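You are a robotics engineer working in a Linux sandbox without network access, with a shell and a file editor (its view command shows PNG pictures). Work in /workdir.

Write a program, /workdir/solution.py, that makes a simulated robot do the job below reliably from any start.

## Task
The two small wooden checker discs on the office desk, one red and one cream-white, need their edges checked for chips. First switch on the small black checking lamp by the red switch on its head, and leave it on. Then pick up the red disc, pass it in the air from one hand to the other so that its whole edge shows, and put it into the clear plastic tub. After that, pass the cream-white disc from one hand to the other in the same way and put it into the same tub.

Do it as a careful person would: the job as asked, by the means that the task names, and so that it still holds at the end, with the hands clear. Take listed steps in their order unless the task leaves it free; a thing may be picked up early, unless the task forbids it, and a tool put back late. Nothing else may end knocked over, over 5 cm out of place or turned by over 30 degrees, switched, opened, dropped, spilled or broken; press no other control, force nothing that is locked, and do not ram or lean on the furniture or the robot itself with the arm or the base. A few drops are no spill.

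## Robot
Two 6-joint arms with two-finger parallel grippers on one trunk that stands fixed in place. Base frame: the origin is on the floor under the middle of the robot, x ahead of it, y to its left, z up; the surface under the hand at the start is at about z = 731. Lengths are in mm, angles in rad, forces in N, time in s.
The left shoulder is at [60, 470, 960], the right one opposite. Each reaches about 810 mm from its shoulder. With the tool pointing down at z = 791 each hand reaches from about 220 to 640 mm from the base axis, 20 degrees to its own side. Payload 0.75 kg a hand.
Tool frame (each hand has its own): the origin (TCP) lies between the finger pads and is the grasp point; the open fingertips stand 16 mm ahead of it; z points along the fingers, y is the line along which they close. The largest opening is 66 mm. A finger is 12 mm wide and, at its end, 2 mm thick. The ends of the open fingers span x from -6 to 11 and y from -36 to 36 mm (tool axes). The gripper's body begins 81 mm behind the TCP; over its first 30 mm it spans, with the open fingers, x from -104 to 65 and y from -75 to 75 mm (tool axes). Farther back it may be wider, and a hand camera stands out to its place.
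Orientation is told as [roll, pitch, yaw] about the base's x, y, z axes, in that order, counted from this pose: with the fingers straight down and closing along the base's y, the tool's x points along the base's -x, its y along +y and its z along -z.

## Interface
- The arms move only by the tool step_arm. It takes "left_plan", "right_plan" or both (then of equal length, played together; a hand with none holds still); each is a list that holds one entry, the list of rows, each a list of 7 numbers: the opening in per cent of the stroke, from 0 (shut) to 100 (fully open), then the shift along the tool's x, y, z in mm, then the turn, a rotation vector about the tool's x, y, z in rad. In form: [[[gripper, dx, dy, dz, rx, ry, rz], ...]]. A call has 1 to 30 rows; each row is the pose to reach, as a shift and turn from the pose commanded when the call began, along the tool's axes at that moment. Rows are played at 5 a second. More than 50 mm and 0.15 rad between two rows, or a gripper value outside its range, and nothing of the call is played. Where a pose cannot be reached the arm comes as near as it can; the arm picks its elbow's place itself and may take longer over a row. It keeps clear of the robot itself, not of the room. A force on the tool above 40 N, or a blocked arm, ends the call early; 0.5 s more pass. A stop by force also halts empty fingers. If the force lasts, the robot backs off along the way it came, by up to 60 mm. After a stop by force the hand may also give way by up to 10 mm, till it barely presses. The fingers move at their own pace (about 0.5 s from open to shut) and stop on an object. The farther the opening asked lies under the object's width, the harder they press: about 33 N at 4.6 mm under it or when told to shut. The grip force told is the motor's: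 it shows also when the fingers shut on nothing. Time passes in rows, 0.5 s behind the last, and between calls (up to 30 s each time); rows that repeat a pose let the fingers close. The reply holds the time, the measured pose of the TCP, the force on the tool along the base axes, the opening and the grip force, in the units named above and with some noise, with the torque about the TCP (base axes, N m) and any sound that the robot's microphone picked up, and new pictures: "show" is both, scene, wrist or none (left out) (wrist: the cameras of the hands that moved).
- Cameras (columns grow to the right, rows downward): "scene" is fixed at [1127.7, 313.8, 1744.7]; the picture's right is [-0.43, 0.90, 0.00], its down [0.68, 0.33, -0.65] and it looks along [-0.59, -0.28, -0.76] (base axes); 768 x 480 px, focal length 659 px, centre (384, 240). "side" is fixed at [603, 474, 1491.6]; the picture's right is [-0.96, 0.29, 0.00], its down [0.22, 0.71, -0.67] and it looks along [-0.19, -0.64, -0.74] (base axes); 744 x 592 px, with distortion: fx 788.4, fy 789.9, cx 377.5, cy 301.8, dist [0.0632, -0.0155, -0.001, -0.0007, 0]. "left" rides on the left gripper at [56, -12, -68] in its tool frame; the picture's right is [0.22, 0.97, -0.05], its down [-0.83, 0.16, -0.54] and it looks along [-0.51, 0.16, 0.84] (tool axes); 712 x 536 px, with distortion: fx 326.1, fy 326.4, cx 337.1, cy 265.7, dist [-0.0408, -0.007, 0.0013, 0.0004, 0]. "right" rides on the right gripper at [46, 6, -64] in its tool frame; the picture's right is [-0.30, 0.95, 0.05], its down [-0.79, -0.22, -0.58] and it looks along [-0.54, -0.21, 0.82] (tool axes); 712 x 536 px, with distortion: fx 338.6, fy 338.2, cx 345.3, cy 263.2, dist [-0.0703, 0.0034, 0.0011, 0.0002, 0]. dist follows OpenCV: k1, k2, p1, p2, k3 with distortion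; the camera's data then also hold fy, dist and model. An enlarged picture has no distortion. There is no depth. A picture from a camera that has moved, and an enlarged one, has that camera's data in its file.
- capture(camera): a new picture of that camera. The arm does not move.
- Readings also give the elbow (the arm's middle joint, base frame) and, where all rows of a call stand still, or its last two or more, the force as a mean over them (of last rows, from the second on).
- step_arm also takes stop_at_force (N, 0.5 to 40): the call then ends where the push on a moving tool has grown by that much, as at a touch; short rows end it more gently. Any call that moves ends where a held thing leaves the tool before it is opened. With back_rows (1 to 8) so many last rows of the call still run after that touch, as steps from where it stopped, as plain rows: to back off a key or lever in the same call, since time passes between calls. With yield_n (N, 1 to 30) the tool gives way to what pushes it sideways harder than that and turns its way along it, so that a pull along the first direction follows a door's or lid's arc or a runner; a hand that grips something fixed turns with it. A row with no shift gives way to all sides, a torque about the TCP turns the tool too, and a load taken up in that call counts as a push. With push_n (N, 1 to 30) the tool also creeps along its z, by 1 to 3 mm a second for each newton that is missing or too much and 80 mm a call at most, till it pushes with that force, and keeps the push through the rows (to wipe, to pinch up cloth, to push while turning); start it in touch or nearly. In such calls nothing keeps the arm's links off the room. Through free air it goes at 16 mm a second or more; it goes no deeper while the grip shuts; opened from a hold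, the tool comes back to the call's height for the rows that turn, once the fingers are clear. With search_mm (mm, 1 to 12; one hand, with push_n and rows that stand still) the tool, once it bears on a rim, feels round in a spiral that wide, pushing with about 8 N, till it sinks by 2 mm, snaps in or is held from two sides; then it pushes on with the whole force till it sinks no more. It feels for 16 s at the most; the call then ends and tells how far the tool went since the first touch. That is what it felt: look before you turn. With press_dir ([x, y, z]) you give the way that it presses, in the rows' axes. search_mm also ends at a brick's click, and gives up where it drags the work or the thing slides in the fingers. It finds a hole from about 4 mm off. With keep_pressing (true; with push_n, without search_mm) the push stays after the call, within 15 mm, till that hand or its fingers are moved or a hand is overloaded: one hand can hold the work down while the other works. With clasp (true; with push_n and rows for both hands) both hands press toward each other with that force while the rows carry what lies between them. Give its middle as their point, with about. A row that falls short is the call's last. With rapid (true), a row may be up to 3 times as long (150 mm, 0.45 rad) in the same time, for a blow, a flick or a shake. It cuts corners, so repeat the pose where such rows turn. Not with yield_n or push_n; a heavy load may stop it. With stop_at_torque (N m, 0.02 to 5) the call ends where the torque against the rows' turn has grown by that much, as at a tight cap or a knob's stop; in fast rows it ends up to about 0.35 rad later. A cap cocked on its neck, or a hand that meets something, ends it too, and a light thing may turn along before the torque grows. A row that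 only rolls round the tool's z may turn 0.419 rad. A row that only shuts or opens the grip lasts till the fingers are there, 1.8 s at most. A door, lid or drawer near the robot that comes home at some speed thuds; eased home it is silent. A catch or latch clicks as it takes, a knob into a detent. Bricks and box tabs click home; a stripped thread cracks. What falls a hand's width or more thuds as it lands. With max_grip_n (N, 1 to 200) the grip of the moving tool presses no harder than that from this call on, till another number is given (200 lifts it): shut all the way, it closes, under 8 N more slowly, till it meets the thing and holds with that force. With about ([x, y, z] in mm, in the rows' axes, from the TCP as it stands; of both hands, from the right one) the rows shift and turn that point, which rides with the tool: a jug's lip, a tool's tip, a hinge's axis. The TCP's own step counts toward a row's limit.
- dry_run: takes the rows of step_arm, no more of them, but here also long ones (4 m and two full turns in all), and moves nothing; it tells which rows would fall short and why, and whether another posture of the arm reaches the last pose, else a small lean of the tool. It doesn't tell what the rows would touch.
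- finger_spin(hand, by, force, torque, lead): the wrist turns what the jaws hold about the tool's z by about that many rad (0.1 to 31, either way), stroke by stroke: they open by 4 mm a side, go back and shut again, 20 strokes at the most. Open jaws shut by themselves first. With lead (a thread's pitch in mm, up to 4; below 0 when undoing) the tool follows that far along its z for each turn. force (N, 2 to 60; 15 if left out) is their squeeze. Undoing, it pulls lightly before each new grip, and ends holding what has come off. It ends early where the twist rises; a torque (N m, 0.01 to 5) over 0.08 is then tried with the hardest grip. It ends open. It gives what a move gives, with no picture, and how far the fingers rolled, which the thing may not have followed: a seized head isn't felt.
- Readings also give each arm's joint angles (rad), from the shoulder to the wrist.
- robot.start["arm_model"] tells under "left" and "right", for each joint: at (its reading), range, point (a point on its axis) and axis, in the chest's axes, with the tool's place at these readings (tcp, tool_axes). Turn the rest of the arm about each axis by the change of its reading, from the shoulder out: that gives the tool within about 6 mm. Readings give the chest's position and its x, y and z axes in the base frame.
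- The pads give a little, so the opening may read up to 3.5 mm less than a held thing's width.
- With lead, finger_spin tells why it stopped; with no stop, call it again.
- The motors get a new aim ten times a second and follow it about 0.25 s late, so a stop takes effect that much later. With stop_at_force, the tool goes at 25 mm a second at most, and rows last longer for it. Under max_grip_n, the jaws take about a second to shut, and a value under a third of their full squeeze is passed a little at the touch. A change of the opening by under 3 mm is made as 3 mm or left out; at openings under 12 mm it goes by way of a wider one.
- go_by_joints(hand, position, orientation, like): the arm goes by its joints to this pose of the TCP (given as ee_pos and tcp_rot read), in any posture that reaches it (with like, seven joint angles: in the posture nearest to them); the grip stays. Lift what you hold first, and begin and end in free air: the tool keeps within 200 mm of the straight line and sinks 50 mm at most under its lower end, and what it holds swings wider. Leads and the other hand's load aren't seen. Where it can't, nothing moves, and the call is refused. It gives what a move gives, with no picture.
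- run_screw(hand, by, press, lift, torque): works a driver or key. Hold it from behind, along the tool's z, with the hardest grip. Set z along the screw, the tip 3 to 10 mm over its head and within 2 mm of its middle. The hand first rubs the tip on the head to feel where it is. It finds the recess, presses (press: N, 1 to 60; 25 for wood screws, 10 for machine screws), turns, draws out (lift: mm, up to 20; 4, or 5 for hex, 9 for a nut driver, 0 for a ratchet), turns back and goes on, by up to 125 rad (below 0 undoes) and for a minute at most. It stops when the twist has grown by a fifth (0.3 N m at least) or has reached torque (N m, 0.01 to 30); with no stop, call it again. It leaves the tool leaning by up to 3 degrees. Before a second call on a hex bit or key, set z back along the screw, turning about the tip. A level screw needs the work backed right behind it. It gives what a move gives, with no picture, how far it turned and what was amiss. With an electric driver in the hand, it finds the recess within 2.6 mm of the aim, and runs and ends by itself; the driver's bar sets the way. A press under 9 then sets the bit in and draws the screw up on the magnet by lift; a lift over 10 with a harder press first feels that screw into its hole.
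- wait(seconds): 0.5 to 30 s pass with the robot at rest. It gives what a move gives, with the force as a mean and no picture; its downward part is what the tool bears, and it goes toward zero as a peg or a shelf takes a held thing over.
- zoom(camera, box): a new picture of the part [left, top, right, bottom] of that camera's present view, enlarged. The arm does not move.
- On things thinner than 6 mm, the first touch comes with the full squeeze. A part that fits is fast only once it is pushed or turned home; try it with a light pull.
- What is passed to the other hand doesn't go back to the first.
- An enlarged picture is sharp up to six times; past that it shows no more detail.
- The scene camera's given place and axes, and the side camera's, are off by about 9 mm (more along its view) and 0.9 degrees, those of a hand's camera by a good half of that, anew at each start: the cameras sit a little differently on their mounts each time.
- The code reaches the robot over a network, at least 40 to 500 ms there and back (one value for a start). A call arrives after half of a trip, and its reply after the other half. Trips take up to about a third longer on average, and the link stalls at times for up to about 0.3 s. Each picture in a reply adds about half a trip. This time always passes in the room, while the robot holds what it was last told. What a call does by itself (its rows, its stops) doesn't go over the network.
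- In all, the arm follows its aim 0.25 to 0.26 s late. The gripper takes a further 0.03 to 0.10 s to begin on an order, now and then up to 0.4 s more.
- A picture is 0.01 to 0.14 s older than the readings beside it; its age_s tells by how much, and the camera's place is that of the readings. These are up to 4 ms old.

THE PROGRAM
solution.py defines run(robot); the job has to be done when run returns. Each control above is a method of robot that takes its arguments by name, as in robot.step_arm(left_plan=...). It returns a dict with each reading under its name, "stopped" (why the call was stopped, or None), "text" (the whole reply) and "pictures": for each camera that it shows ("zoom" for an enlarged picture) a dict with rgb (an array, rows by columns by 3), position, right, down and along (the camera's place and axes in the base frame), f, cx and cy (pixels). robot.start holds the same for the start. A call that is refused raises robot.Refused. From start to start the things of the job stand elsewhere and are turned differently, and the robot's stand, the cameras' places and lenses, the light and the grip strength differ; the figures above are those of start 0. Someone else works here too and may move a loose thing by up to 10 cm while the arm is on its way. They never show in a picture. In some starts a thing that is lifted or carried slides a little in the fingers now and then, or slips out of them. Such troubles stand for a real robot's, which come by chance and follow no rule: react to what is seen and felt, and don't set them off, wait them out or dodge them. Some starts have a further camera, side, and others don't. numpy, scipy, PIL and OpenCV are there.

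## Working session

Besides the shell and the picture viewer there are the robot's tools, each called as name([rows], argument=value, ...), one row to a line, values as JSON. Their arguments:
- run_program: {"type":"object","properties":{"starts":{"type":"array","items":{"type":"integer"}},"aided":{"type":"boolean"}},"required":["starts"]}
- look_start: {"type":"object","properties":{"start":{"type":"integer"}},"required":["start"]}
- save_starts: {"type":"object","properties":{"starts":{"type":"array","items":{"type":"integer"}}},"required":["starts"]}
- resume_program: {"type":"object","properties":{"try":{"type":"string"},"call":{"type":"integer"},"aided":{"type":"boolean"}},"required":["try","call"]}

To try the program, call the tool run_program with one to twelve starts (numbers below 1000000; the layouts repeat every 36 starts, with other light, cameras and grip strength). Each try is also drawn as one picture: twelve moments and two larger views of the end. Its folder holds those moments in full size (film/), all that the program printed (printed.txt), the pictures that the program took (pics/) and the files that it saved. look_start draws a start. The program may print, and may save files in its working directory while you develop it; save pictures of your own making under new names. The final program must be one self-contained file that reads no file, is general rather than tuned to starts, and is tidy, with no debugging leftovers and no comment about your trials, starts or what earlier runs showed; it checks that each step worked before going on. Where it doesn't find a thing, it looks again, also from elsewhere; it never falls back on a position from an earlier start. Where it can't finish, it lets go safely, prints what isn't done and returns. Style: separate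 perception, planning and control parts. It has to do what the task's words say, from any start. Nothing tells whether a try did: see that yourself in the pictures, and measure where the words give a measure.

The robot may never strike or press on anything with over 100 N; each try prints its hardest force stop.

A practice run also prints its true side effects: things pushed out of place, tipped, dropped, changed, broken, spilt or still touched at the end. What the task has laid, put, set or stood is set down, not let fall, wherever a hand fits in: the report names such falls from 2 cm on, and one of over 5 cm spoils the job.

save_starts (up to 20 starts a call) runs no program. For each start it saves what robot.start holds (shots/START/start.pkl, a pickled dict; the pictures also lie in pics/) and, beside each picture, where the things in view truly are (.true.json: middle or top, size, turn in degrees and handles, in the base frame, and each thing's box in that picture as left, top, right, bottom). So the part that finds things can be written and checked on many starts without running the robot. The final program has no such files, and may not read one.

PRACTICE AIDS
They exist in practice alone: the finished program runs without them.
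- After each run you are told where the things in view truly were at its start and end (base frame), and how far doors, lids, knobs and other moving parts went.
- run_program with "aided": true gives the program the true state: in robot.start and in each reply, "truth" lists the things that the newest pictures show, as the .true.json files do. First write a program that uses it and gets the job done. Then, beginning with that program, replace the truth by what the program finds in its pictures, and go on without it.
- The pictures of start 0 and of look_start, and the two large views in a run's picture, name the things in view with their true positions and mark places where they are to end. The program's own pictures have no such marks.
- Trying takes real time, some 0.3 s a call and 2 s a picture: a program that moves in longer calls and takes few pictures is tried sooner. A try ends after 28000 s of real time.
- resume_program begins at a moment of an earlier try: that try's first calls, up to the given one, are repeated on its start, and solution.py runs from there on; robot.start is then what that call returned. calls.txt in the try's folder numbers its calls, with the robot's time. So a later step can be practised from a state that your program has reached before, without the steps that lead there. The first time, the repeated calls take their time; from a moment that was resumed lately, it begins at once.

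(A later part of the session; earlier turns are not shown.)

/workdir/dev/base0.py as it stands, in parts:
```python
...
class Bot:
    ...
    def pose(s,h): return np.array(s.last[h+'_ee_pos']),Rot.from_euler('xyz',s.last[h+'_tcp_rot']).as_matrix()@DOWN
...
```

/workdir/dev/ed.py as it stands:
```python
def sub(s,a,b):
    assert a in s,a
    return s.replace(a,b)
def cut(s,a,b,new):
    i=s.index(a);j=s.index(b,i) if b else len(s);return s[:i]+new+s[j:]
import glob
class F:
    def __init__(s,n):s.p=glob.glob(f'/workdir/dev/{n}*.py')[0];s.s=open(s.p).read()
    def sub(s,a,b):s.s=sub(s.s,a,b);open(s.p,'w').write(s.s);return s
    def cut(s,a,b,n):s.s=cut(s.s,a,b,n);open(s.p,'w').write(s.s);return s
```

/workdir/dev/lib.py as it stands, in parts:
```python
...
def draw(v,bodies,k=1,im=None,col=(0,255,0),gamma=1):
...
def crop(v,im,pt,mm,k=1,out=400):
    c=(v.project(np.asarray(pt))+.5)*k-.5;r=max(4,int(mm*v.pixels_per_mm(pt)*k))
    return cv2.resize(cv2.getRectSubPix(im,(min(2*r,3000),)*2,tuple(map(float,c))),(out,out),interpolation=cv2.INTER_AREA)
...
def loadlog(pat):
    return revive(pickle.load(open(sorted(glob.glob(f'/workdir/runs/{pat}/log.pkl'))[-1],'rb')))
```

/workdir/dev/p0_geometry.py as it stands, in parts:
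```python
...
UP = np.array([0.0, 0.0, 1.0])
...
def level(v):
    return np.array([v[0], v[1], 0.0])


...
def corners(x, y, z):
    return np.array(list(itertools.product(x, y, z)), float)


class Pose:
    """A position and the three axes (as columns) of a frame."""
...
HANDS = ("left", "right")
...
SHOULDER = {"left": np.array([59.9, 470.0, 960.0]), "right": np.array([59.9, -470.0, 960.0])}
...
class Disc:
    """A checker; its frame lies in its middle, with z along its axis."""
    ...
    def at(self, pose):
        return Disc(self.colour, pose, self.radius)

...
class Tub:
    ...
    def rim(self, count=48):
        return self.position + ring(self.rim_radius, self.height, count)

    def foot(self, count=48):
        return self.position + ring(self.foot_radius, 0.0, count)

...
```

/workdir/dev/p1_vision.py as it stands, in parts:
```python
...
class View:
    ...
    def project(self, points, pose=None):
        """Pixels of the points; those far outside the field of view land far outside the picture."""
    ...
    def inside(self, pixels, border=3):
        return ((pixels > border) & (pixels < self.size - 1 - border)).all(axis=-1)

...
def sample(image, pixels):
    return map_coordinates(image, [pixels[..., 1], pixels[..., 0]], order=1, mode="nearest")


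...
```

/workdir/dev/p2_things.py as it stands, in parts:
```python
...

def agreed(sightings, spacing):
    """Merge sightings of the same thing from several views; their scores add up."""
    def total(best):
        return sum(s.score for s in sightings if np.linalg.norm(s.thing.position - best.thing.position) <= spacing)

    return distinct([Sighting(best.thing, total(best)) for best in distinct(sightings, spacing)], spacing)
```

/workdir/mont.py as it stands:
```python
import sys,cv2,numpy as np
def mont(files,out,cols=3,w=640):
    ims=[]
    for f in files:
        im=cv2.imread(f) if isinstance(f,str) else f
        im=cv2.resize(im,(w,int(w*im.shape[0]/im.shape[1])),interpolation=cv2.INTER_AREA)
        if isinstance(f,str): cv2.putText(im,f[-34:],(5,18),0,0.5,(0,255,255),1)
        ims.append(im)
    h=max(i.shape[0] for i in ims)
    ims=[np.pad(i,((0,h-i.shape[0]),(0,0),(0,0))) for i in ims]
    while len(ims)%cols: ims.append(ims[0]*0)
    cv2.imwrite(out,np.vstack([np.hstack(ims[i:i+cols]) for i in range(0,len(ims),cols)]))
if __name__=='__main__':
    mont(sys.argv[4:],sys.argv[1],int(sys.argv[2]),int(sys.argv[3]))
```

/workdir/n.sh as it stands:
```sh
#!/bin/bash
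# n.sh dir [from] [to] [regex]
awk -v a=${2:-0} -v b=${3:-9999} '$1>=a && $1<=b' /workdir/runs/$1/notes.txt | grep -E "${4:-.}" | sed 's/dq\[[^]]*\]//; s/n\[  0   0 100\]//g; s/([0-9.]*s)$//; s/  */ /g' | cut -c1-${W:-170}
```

```bash
cd /workdir && cat > dev/h3.py <<'E'
exec(open('dev/lib.py').read())
ims=[];D={}
for st in (1,2,3,4,5,7):
    L=loadlog(f'011_start{st}')
    E=[e for e in L if e[0]=='fit_tub']
    print(st,[(e[1],len(e[2][0])) for e in E])
    sets=[(E[0][2][0],E[0][4].thing,E[0][5])]
    after=[e for e in E[1:] if e[2][0][0].gap>60]
    for i in (0,2): sets.append((after[i][2][0]+after[i+1][2][0],after[i][4].thing,after[i+1][5]))
    for V,tub,T in sets:
        for v in V: ims.append(crop(v,draw(v,[]),tub.position+20*UP,70,1,230))
mont(ims,'/tmp/a.png',6,230)
E
python3 dev/h3.py
```

```text
1 [(28, 2), (83, 1), (89, 1), (91, 1), (126, 1), (132, 1), (134, 1)]
2 [(28, 2), (82, 1), (88, 1), (90, 1), (121, 1), (128, 1), (130, 1)]
3 [(28, 2), (85, 1), (91, 1), (93, 1), (125, 1), (131, 1), (133, 1)]
4 [(28, 2), (85, 1), (91, 1), (93, 1), (123, 1), (131, 1), (133, 1)]
5 [(28, 2), (75, 1), (82, 1), (84, 1), (123, 1), (131, 1), (133, 1)]
7 [(28, 2), (87, 1), (95, 1), (97, 1), (128, 1), (134, 1), (136, 1)]
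```

View /tmp/a.png

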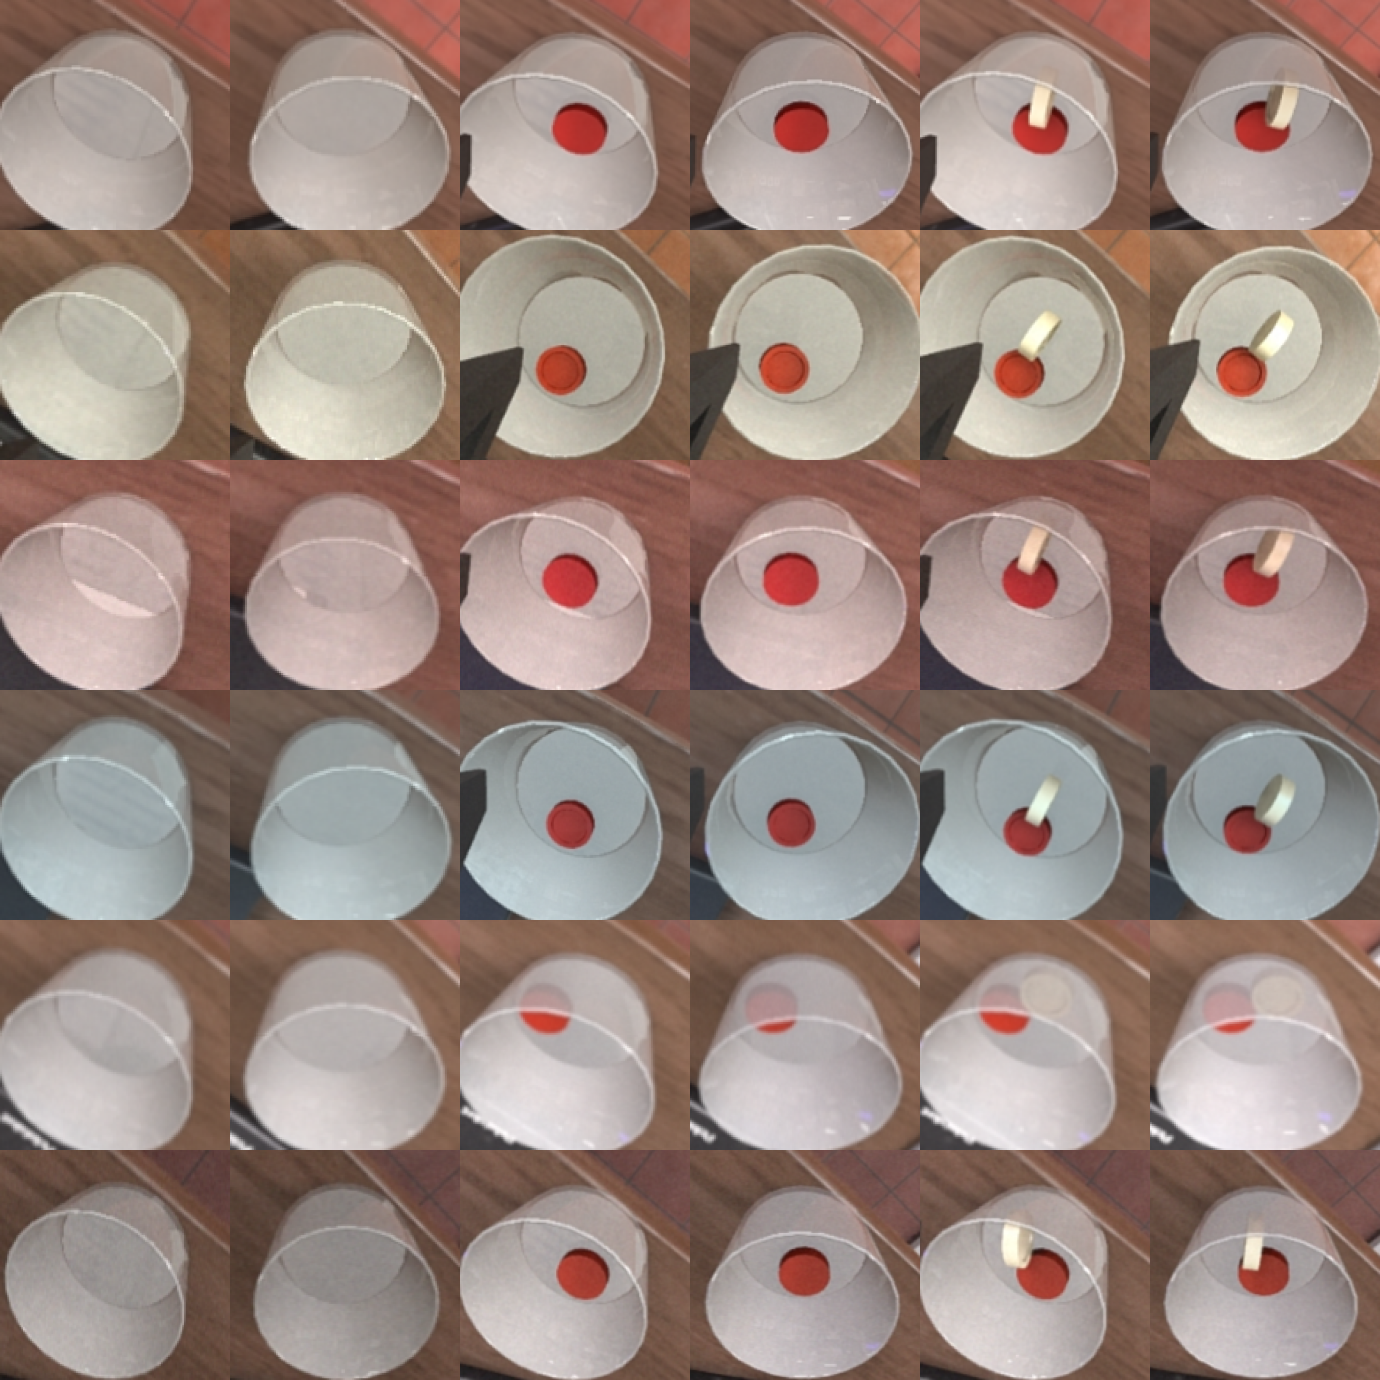

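```bash
cd /workdir && cat > /tmp/e.py <<'E'
exec(open('dev/ed.py').read())
F('p2').sub('def agreed','''def find_disc_in_tub(views, tub, disc):
    """About where this disc lies in the tub, seen directly or by its tint through the wall; None if it is not there."""
    steps = np.arange(-30.0, 31.0, 3.0)
    places = corners(steps, steps, tub.floor_z + np.array([5, 11, 17, 23]))
    places = places[np.hypot(places[:, 0], places[:, 1]) < tub.foot_radius - 11] + level(tub.position)
    ball = corners(*[np.arange(-12.0, 13.0, 4.0)] * 2, (-3, 3))
    ball = ball[np.linalg.norm(ball, axis=1) < 13]
    shares = []
    for view in views:
        red, green, blue = np.moveaxis(np.log(cv2.GaussianBlur(view.rgb.astype(np.float32), (0, 0), 1.5) + 5), -1, 0)
        tint = (red - green) / 0.15 if disc.colour == "red" else (green - blue - 0.4 * np.abs(red - green)) / 0.045
        pixels = view.project(places[:, None] + ball)
        plain = np.median(sample(tint, view.project(np.linspace(tub.foot(), tub.rim(), 5))))
        shares.append(((sample(tint, pixels) > plain + 1) & view.inside(pixels)).mean(axis=1))
    share = np.mean(shares, axis=0) if views else np.zeros(len(places))
    print("%.2f"%share.max(),end=' ')
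    if share.max() < 0.25:
        return None
    return disc.at(Pose(places[share > 0.95 * share.max()].mean(axis=0)))


def glow(view):
    """How many pixels show the violet light of the lamp."""
    red, green, blue = np.moveaxis(view.rgb.astype(float), -1, 0)
    return int(((blue > 90) & (blue > 1.7 * green) & (blue > 1.2 * red)).sum())


def agreed''')
E
python3 /tmp/e.py; cat > dev/h3.py <<'E'
exec(open('dev/lib.py').read())
np.set_printoptions(precision=0)
for st in (1,2,3,4,5,7):
    L=loadlog(f'011_start{st}')
    E=[e for e in L if e[0]=='fit_tub']
    sets=[(E[0][2][0],E[0][4].thing,E[0][5])]
    after=[e for e in E[1:] if e[2][0][0].gap>60]
    for i in (0,2): sets.append((after[i][2][0]+after[i+1][2][0],after[i][4].thing,after[i+1][5]))
    for col in ('red','white'):
        print(st,col,end=': ')
        for V,tub,T in sets:
            d=find_disc_in_tub(V,tub,Disc(col,Pose(np.zeros(3))))
            print(d and d.position-tub.position,end=' | ')
        tt=[o for o in T if 'tub' in o['name']][0]
        print([np.array(o['centre'])-tt['centre']+[0,0,33] for o in T if o['name']=='checker'])
E
python3 dev/h3.py
```

```text
1 red: 0.00 None | 1.00 [13. -2. 17.] | 0.99 [20. -5. 15.] | [array([17., -4.,  6.]), array([-12.,  10.,  20.])]
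1 white: 0.00 None | 0.00 None | 0.66 [-8. 11. 22.] | [array([17., -4.,  6.]), array([-12.,  10.,  20.])]
2 red: 0.00 None | 1.00 [20.  0. 17.] | 1.00 [23.  0. 16.] | [array([22.,  1.,  7.]), array([-7., -1., 17.])]
2 white: 0.00 None | 0.00 None | 0.48 [-3.  2. 10.] | [array([22.,  1.,  7.]), array([-7., -1., 17.])]
3 red: 0.00 None | 1.00 [ 3. -9. 17.] | 1.00 [  6. -12.  16.] | [array([  6., -11.,   7.]), array([-16.,  13.,  20.])]
3 white: 0.00 None | 0.00 None | 0.72 [-13.  11.  22.] | [array([  6., -11.,   7.]), array([-16.,  13.,  20.])]
4 red: 0.00 None | 1.00 [14. -9. 15.] | 1.00 [ 20. -14.  15.] | [array([ 20., -13.,   6.]), array([-2.,  7., 17.])]
4 white: 0.00 None | 0.03 None | 0.64 [ 2.  8. 10.] | [array([ 20., -13.,   6.]), array([-2.,  7., 17.])]
5 red: 0.00 None | 0.80 [ -7. -19.  14.] | 0.80 [ -4. -21.  10.] | [array([-13., -17.,   7.]), array([-22.,  13.,   7.])]
5 white: 0.00 None | 0.01 None | 0.02 None | [array([-13., -17.,   7.]), array([-22.,  13.,   7.])]
7 red: 0.00 None | 1.00 [ 9.  1. 16.] | 0.99 [11.  3. 17.] | [array([14.,  0.,  8.]), array([-18.,  -6.,  20.])]
7 white: 0.00 None | 0.00 None | 0.66 [-9. -9. 17.] | [array([14.,  0.,  8.]), array([-18.,  -6.,  20.])]
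```

```bash
cd /workdir && cat > dev/h4.py <<'E'
exec(open('dev/lib.py').read())
ims=[]
for st in (5,3,7):
    L=loadlog(f'011_start{st}')
    E=[e for e in L if e[0]=='fit_tub']
    after=[e for e in E[1:] if e[2][0][0].gap>60]
    for e in (after[1],after[3]):
        v=e[2][0][0];tub=e[4].thing
        r,g,b=np.moveaxis(np.log(cv2.GaussianBlur(v.rgb.astype(np.float32),(0,0),1.5)+5),-1,0)
        for t in (g-b-0.4*abs(r-g),g-b-0.8*(r-g),(g-r)):
            plain=np.median(sample(t,v.project(np.linspace(tub.foot(),tub.position,8)[:-1])))
            ims.append(crop(v,cv2.applyColorMap(np.clip(128+(t-plain)*128/0.1,0,255).astype('u1'),cv2.COLORMAP_JET),tub.position+20*UP,70,1,200))
        print(st,v.pose.position-tub.position)
mont(ims,'/tmp/a.png',6,200)
E
python3 dev/h4.py
```

```text
5 [-214.01   20.7   269.4 ]
5 [-211.8    19.39  268.04]
3 [-128.99   52.07  262.25]
3 [-128.2    51.41  261.88]
7 [-173.4     2.15  260.73]
7 [-176.13    4.56  259.93]
```

View /tmp/a.png

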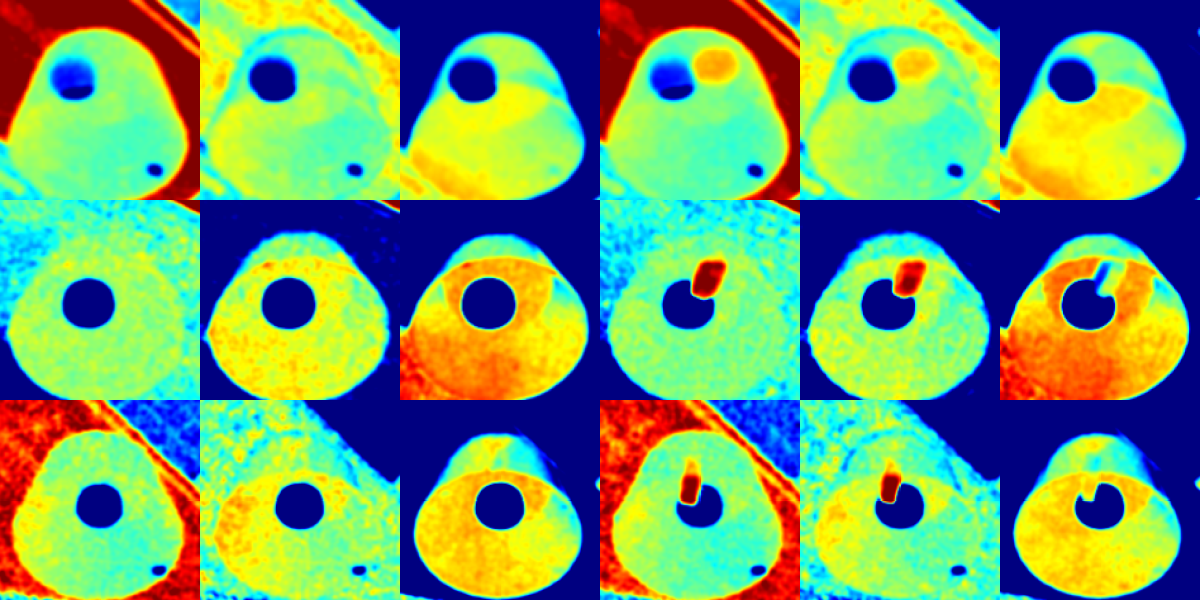

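```bash
cd /workdir && cat > /tmp/e.py <<'E'
exec(open('dev/ed.py').read())
F('p2').cut('def find_disc_in_tub','def glow','''def tint(view, colour):
    """How reddish or creamy each pixel is; a disc behind the tub's milky wall raises this by more than one."""
    red, green, blue = np.moveaxis(np.log(cv2.GaussianBlur(view.rgb.astype(np.float32), (0, 0), 1.5) + 5), -1, 0)
    return (red - green) / 0.13 if colour == "red" else (green - blue - 0.5 * (red - green)) / 0.024


def find_disc_in_tub(views, tub, disc):
    """About where this disc lies in the tub; None if it is not there."""
    steps = np.arange(-30.0, 31.0, 3.0)
    places = corners(steps, steps, tub.floor_z + np.array([5, 11, 17, 23]))
    places = places[np.hypot(places[:, 0], places[:, 1]) < tub.foot_radius - 12] + level(tub.position)
    patch = corners(*[np.arange(-12.0, 13.0, 3.0)] * 2, (-3, 3))
    patch = patch[np.linalg.norm(patch, axis=1) < 14]
    floor = np.linspace(tub.position, tub.foot(), 9)[3:-1]
    share = np.zeros(len(places))
    for view in views:
        pixels = view.project(places[:, None] + patch)
        red, white = (sample(image, pixels) > np.median(sample(image, view.project(floor))) + 1
                      for image in (tint(view, "red"), tint(view, "white")))
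        share += ((red if disc.colour == "red" else white & ~red) & view.inside(pixels)).mean(axis=1) / len(views)
    print("%.2f"%share.max(),end=' ')
    if share.max() < 0.3:
        return None
    return disc.at(Pose(places[share > 0.97 * share.max()].mean(axis=0)))


''')
E
python3 /tmp/e.py; python3 dev/h3.py; sed -i '/print("%.2f"%share.max/d' dev/p2_things.py; cat dev/t9.py
```

```text
1 red: 0.03 None | 1.00 [14. -3. 16.] | 0.96 [21. -6. 12.] | [array([17., -4.,  6.]), array([-12.,  10.,  20.])]
1 white: 0.00 None | 0.00 None | 0.63 [-8. 10. 18.] | [array([17., -4.,  6.]), array([-12.,  10.,  20.])]
2 red: 0.02 None | 1.00 [20.  0. 15.] | 1.00 [23.  1. 14.] | [array([22.,  1.,  7.]), array([-7., -1., 17.])]
2 white: 0.01 None | 0.08 None | 0.57 [-8.  0. 18.] | [array([22.,  1.,  7.]), array([-7., -1., 17.])]
3 red: 0.02 None | 1.00 [ 3. -9. 15.] | 0.99 [  8. -14.  12.] | [array([  6., -11.,   7.]), array([-16.,  13.,  20.])]
3 white: 0.00 None | 0.01 None | 0.68 [-12.  10.  16.] | [array([  6., -11.,   7.]), array([-16.,  13.,  20.])]
4 red: 0.01 None | 1.00 [14. -9. 14.] | 0.98 [ 20. -14.  13.] | [array([ 20., -13.,   6.]), array([-2.,  7., 17.])]
4 white: 0.00 None | 0.03 None | 0.70 [ 1.  8. 12.] | [array([ 20., -13.,   6.]), array([-2.,  7., 17.])]
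5 red: 0.02 None | 0.92 [ -9. -20.  12.] | 0.87 [ -8. -21.  10.] | [array([-13., -17.,   7.]), array([-22.,  13.,   7.])]
5 white: 0.00 None | 0.02 None | 0.90 [-21.  10.  10.] | [array([-13., -17.,   7.]), array([-22.,  13.,   7.])]
7 red: 0.02 None | 1.00 [10.  1. 15.] | 0.97 [13.  2. 13.] | [array([14.,  0.,  8.]), array([-18.,  -6.,  20.])]
7 white: 0.00 None | 0.08 None | 0.67 [-10. -10.  14.] | [array([14.,  0.,  8.]), array([-18.,  -6.,  20.])]
# planning on the true layouts
exec(open('dev/lib.py').read())
class R: pass
for i in map(int,sys.argv[1:]):
    r=R();r.start=pickle.load(open(f'shots/{i}/start.pkl','rb'));T=json.load(open(f'shots/{i}/pics/000_scene.true.json'))['things']
    st=Station(r);ch=[o for o in T if o['name']=='checker'];tb=[o for o in T if 'tub' in o['name']][0]
    st.calibration.desk_z=z=ch[0]['foot_top_z'][0]
    st.things.update(lamp=true_lamp(T),tub=Tub([*tb['centre'][:2],z],tb['size'][2]/66.3),**{c:Disc(c,Pose([*o['centre'][:2],z+4.5]),o['size'][0]/2) for c,o in zip(COLOURS,ch)})
    def fol(self,path,pace): self.joints=path[-1]
    Arm.follow=fol
    def d(p,h,pt): return 'None' if p is None else '%d/%d'%((np.degrees(heading(p.axes[:,2])-pt)+180)%360-180,round(np.degrees(np.arccos(-p.axes[2,2]))))
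    cont=[];o=f'{i}:';t=time.time()
    try:
        mid=np.mean([st.things[c].position for c in COLOURS]+[[480,0,z]],0)
        for h in HANDS[::-1]:
            st.park(OTHER[h]);n=0
            for vp in SURVEY:
                g=viewing_posture(st.space(h),mid,vp)
                if g is not None: st.travel(h,g);n+=1
            o+=f' {n}'
        L=st.things['lamp'];f=plan_flip([st.space(h,0.,'lamp',True) for h in HANDS],L);o+=' flip '+f.hand[0]+d(f,f.hand,L.facing+np.pi)+' e%.2f'%f.postures[1][2]
        st.park(OTHER[f.hand]);st.travel(f.hand,f.postures[0]);st.park(f.hand)
        for c in COLOURS:
            for k in range(6):
                D=st.things[c];g=plan_grasp(st.space('right',grasp_gap(D),c,True),D,st.arms['right'].joints)
                if g:break
                s=plan_slide(st.space('left',grasp_gap(D),c,True),D,SHOULDER['right']);o+=' slide '+d(s,0,bearing('left',D.position))
                m=st.arms['left'].model;mv=level(m.tool(s.postures[2]).position-m.tool(s.postures[1]).position);st.things[c]=D.at(D.pose.shifted(mv-9*unit(mv)))
            o+=f' | {c} '+d(g,0,bearing('right',D.position));st.travel('right',g.postures[0]);A,B=st.arms['right'],st.arms['left']
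            A.load=D.at(A.model.tool(g.postures[1]).inverse()@D.pose);del st.things[c];A.gap=2*D.radius
            p=plan_handover(st.space('right',alone=True),st.space('left',36,alone=True),A.load,np.r_[mid[:2],z+85]);st.travel('right',p.giving,60);B.gap=36;st.travel('left',p.taking)
            B.joints=chain(B.model,pinch_tools(A.tool,A.load,p.side,[0]),B.joints)[0];B.load=D.at(B.tool.inverse()@A.tool@A.load.pose);A.load=None;B.gap=9
            o+=' ho%d'%np.linalg.norm(level(B.tool.position-mid));st.draw_back('right',70);st.park('right')
            tub=st.things['tub'];p=plan_release(st.space('left',release_gap(B.load),'tub',True),tub,cont,B.load);cont=[B.load.at(Pose(level(p[1].place(B.load.position))+(tub.floor_z+4.5)*UP))]
            q=chain(B.model,p);sp=st.space('left',release_gap(B.load),'tub',True);b=sp.body(q[1])
            o+=' rel@%d '%np.linalg.norm(level(tub.position-SHOULDER['left']))+d(p[1],0,bearing('left',tub.position))+' q5=%d y%.2f drop%d w%.1f'%(np.degrees(q[1][5]),p[1].axes[2,1],p[1].place(B.load.points())[:,2].min()-tub.floor_z+.5,(tub.distance(b.centres)-b.radii).min())
            st.travel('left',q[0],tub.height+35);B.load=None;st.park('left')
    except Exception as e:
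        import traceback;o+=' EXC '+traceback.format_exc()[-200:]
    print(o,'%.0fs'%(time.time()-t),flush=True)
```

```bash
cd /workdir && cat > dev/h5.py <<'E'
exec(open('dev/lib.py').read())
o=[]
for i in range(36):
    T=json.load(open(f'shots/{i}/pics/000_scene.true.json'))['things']
    ch=[o for o in T if o['name']=='checker'];tb=[o for o in T if 'tub' in o['name']][0]
    o.append('%d: '%i+' '.join('%d/%d'%tuple(np.linalg.norm(level(np.array(x['centre'])-SHOULDER[h])) for h in HANDS) for x in ch+[tb]))
for i in range(0,36,3):print(' | '.join(o[i:i+3]))
mont([cv2.imread(f'shots/{i}/pics/000_scene.png') for i in (8,14,21,25)],'/tmp/a.png',2,640)
E
python3 dev/h5.py
```

```text
0: 721/512 759/440 679/789 | 1: 639/482 776/523 647/961 | 2: 607/655 529/720 392/1152
3: 854/282 689/476 639/698 | 4: 605/466 729/619 592/926 | 5: 844/267 750/539 723/982
6: 842/474 677/457 642/990 | 7: 839/503 756/639 671/973 | 8: 577/554 456/871 323/1053
9: 825/402 691/532 643/958 | 10: 821/431 753/509 645/846 | 11: 629/519 797/550 644/964
12: 624/540 737/453 654/862 | 13: 642/417 842/567 681/888 | 14: 579/733 419/784 414/1277
15: 809/458 674/504 702/936 | 16: 841/365 717/554 702/963 | 17: 792/298 644/464 677/943
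18: 553/559 615/763 364/1127 | 19: 544/608 429/676 401/1213 | 20: 633/440 810/540 667/791
21: 518/580 499/880 264/1084 | 22: 768/516 600/549 560/829 | 23: 823/314 729/527 617/777
24: 831/258 748/522 694/970 | 25: 515/639 382/861 384/1205 | 26: 720/369 665/434 677/980
27: 819/319 783/598 672/998 | 28: 886/532 673/616 474/941 | 29: 730/447 674/603 674/775
30: 627/494 680/541 599/891 | 31: 661/522 799/486 597/875 | 32: 713/371 653/550 689/898
33: 665/417 806/558 720/983 | 34: 856/390 654/487 657/925 | 35: 719/376 820/539 677/801
```

View /tmp/a.png

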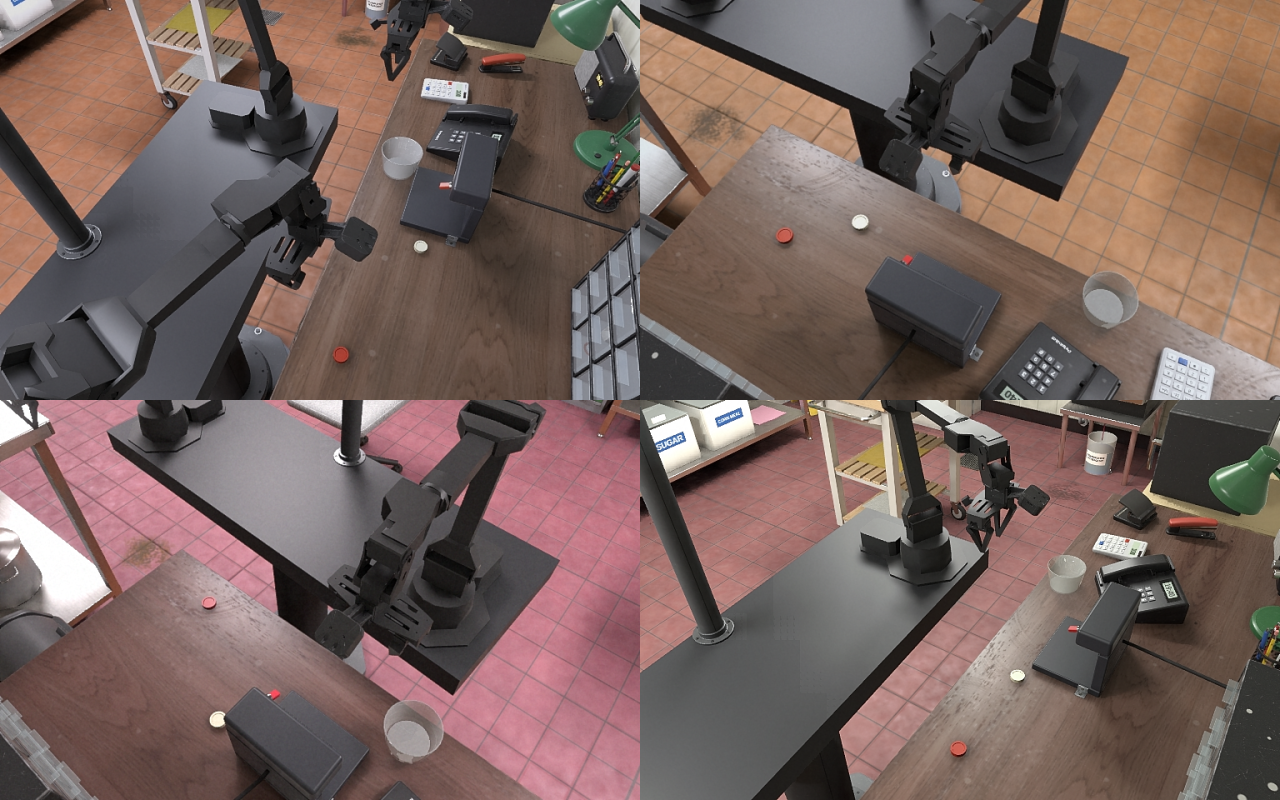

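```bash
cd /workdir && for s in 1 2 3 4 5 7; do echo "== $s"; ./n.sh 011_start$s 0 9999 'pry' | sed 's/^ *[0-9]* [0-9.]* pry//' | tail -5; done; ./n.sh 011_start5 0 9999 '!!'
```

```text
== 1
 -3.2 [605.9 -38.9] [ -0.4 -39. -11.6 2.5 -21.1 -2.3] [-1 1 -3] {}
 -3.1 [605.6 -38.7] [ 0.5 -40.6 -11.8 5.4 -30.9 -7. ] [-2 2 -3] {}
 -2.4 [604.6 -37.6] [ -1.6 -43.7 -15.1 -6. -25.4 4.3] [ 5 -5 -7] {}
 -1.8 [603.9 -37. ] [ -2. -45.2 -17.2 -7.6 -24.7 6.4] [ 4 -4 -8] {}
 -1.3 [603.3 -36.6] [ -0.9 -44.9 -20.5 -2.2 -25.5 4.3] [ 4 -3 -7] {}
== 2
 -3.4 [523.5 320.4] [ -1.4 -40.2 -12.3 -0.2 -46.2 -2.8] [ 9 -4 -14] {}
 -3.2 [522.9 320.5] [ -0.4 -43. -13.3 2.1 -55. -2.8] [ 6 -4 -13] {}
 -2.6 [522.4 320.8] [ 0.2 -48. -13.1 2.5 -57.2 -1.1] [ 5 -5 -17] {}
 -2.2 [520.9 320.8] [ -4.6 -55.9 -13. -6.4 -50.5 -0.8] [ 7 -5 -16] {}
 -2.1 [520.6 320.9] [ -4.8 -57.7 -13. -7. -56.9 0.2] [ 7 -5 -17] {}
== 3
 -4.2 [ 526.2 -147.4] [ -3.1 -41.2 -8.7 -43.2 -33.2 -3.2] [ 3 2 -10] {}
 -3.9 [ 525.7 -147.5] [ -3.1 -44. -11. -51.4 -39.6 -2.5] [ 6 5 -15] {}
 -3.6 [ 524.9 -147.6] [ -3.2 -49.3 -12. -54.5 -41.3 -2.6] [ 6 2 -16] {}
 -3.2 [ 524.3 -147.6] [ -3.1 -52.4 -14.7 -58.5 -45.3 -3.4] [ 7 4 -19] {}
 -3.0 [ 524. -147.6] [ -2.8 -56. -14.2 -64.3 -48.7 -4.6] [ 7 3 -20] {}
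== 4
 -3.3 [615.9 37.3] [ -0.7 -41.2 -16.9 -5.4 -28.9 7. ] [ 0 0 -5] {}
 -2.8 [615.4 37.7] [ 1.2 -43.7 -17.2 1.6 -34.1 0.1] [ 4 -2 -7] {}
 -2.3 [614.7 38.3] [ 1.5 -46. -18.5 2. -35.8 0.3] [-6 6 -4] {}
 -1.9 [614.1 38.6] [ 0.9 -50.4 -17.4 0.2 -32.9 1.5] [ 2 -2 -8] {}
 -1.8 [614. 38.6] [ 1.3 -51. -17.4 2.1 -39.9 0.6] [ 5 -3 -10] {}
== 5
 -22.4 [604.6 -93.1] [-1.8 -9.6 -9.4 -8.7 -8. 2.8] [-6 -6 5] {}
 -20.4 [603.1 -92.6] [ -2.7 -15.6 -15.4 -4.9 -14.5 -5.5] [ 7 7 -2] {}
 -12.6 [601.3 -92.3] [ -6.4 -18.4 -15.4 -8.7 -6.5 0.5] [-6 -4 2] {}
 -2.8 [602.2 -93.9] [ -2.2 -18.6 -14.8 -3.2 -3.3 -0.5] [-4 -4 3] {'heard': 'click'}
 -1.3 [602.1 -93.4] [ -2.5 -18.7 -13.5 -8.3 -11. 3.7] [-8 -8 4] {}
== 7
 -2.6 [618.5 -50.5] [ 1. -31.8 -20.2 3.8 -26.1 -2.1] [-2 2 -1] {}
 -2.2 [618. -50.1] [ 1.6 -35. -20.3 7.1 -25.4 -4. ] [-4 2 -3] {}
 -2.0 [617.6 -49.7] [ 2.3 -37.3 -20.5 10.4 -27.1 -7.6] [-4 3 -2] {}
 -1.7 [616.9 -49.3] [ -0.7 -40.9 -20.9 -3.1 -22.2 2.1] [-10 10 0] {}
 -1.6 [616.8 -49.2] [ 0.5 -42. -20.4 2.8 -27.6 0.8] [-7 7 -2] {}
 79 172.4 !! stopped in row 4 (left hand): the force on the tool passed its limit at 40 N (the readings are from after the stop); the commanded pose is now the measured o
```

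```bash
cd /workdir && for s in 1 2 3 4 7; do echo "== $s"; ./n.sh 011_start$s 0 9999 'pry' | sed 's/^ *[0-9]* [0-9.]* pry//' | grep -B2 -A1 click; done; W=600 ./n.sh 011_start5 0 9999 '!!'
```

```text
== 1
 -21.3 [609.8 -39. ] [ 0.9 -31.5 -10.9 -1.2 -14.6 -0.2] [-10 10 2] {}
 -15.0 [609.2 -38.4] [ 0.8 -33.4 -12.1 -4.7 -16. 2.1] [-4 3 -2] {}
 -3.9 [606.9 -39.6] [ 0.6 -33.9 -10.8 8. -5.6 -2.5] [-10 7 1] {'heard': 'click'}
 -3.7 [606.6 -39.5] [ -0.7 -34.6 -11.3 1.3 -20.9 2.7] [ 5 -3 -4] {}
== 2
 -22.0 [527.5 319.3] [ -0.6 -19.1 -9.7 2.7 -13.6 -3.2] [-6 -1 1] {}
 -13.6 [526.2 319.3] [ -1.7 -20.6 -12.8 3.3 -8.1 -3.2] [-5 0 0] {}
 -5.0 [525.9 320. ] [ -1.6 -21.5 -12.1 0.2 -6.3 0.4] [-3 -1 -2] {'heard': 'click'}
 -4.7 [525.6 319.9] [ -1.6 -22.9 -12.4 -0.1 -26.5 -0. ] [ 0 -1 -1] {}
== 3
 -25.4 [ 528.9 -148.5] [ -2.8 -8.7 -11.5 -15. -9.9 -1.6] [ -7 -10 6] {}
 -20.8 [ 527.9 -147. ] [ -5.9 -15.7 -7.5 -20.3 -12.4 -0.7] [-4 -5 1] {}
 -8.9 [ 528.6 -147.5] [ -3.3 -14.8 -8.6 -7.9 -4.8 -2.3] [-2 -4 4] {'heard': 'click'}
 -4.9 [ 528.3 -147.4] [ -3.1 -16.4 -9.2 -21.5 -15.4 -4.6] [ 1 -1 0] {}
== 4
 -20.6 [619.9 34.6] [ 0. -27.4 -11.6 -2.9 -18.1 2.4] [-1 1 -2] {}
 -12.0 [619.4 34.8] [ 0.2 -30.2 -10.5 -2.1 -11.3 2.9] [-4 4 0] {}
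 -5.0 [618.8 35.3] [ 0.2 -29.4 -11.4 -3. -19.7 2.2] [ 1 0 -3] {'heard': 'click'}
 -4.4 [617.8 36. ] [ -0.5 -33.6 -13.4 -5.8 -24. 7.1] [ 5 -2 -4] {}
== 7
 -22.4 [623.1 -52.4] [ 2.3 -20.6 -11.9 1.3 -10. 0.7] [-6 6 3] {}
 -18.6 [622.2 -51.9] [ 1.2 -25.2 -13.8 -4.4 -12. 1.3] [-1 1 0] {}
 -7.5 [620.8 -52.6] [ 1. -25.4 -12.8 4.9 -1.6 -3.1] [-2 2 2] {'heard': 'click'}
 -3.5 [620.2 -51.8] [ 1.3 -26.1 -15.2 4.6 -12.8 -4.2] [ 4 -5 -2] {}
 79 172.4 !! stopped in row 4 (left hand): the force on the tool passed its limit at 40 N (the readings are from after the stop); the commanded pose is now the measured one | 
```

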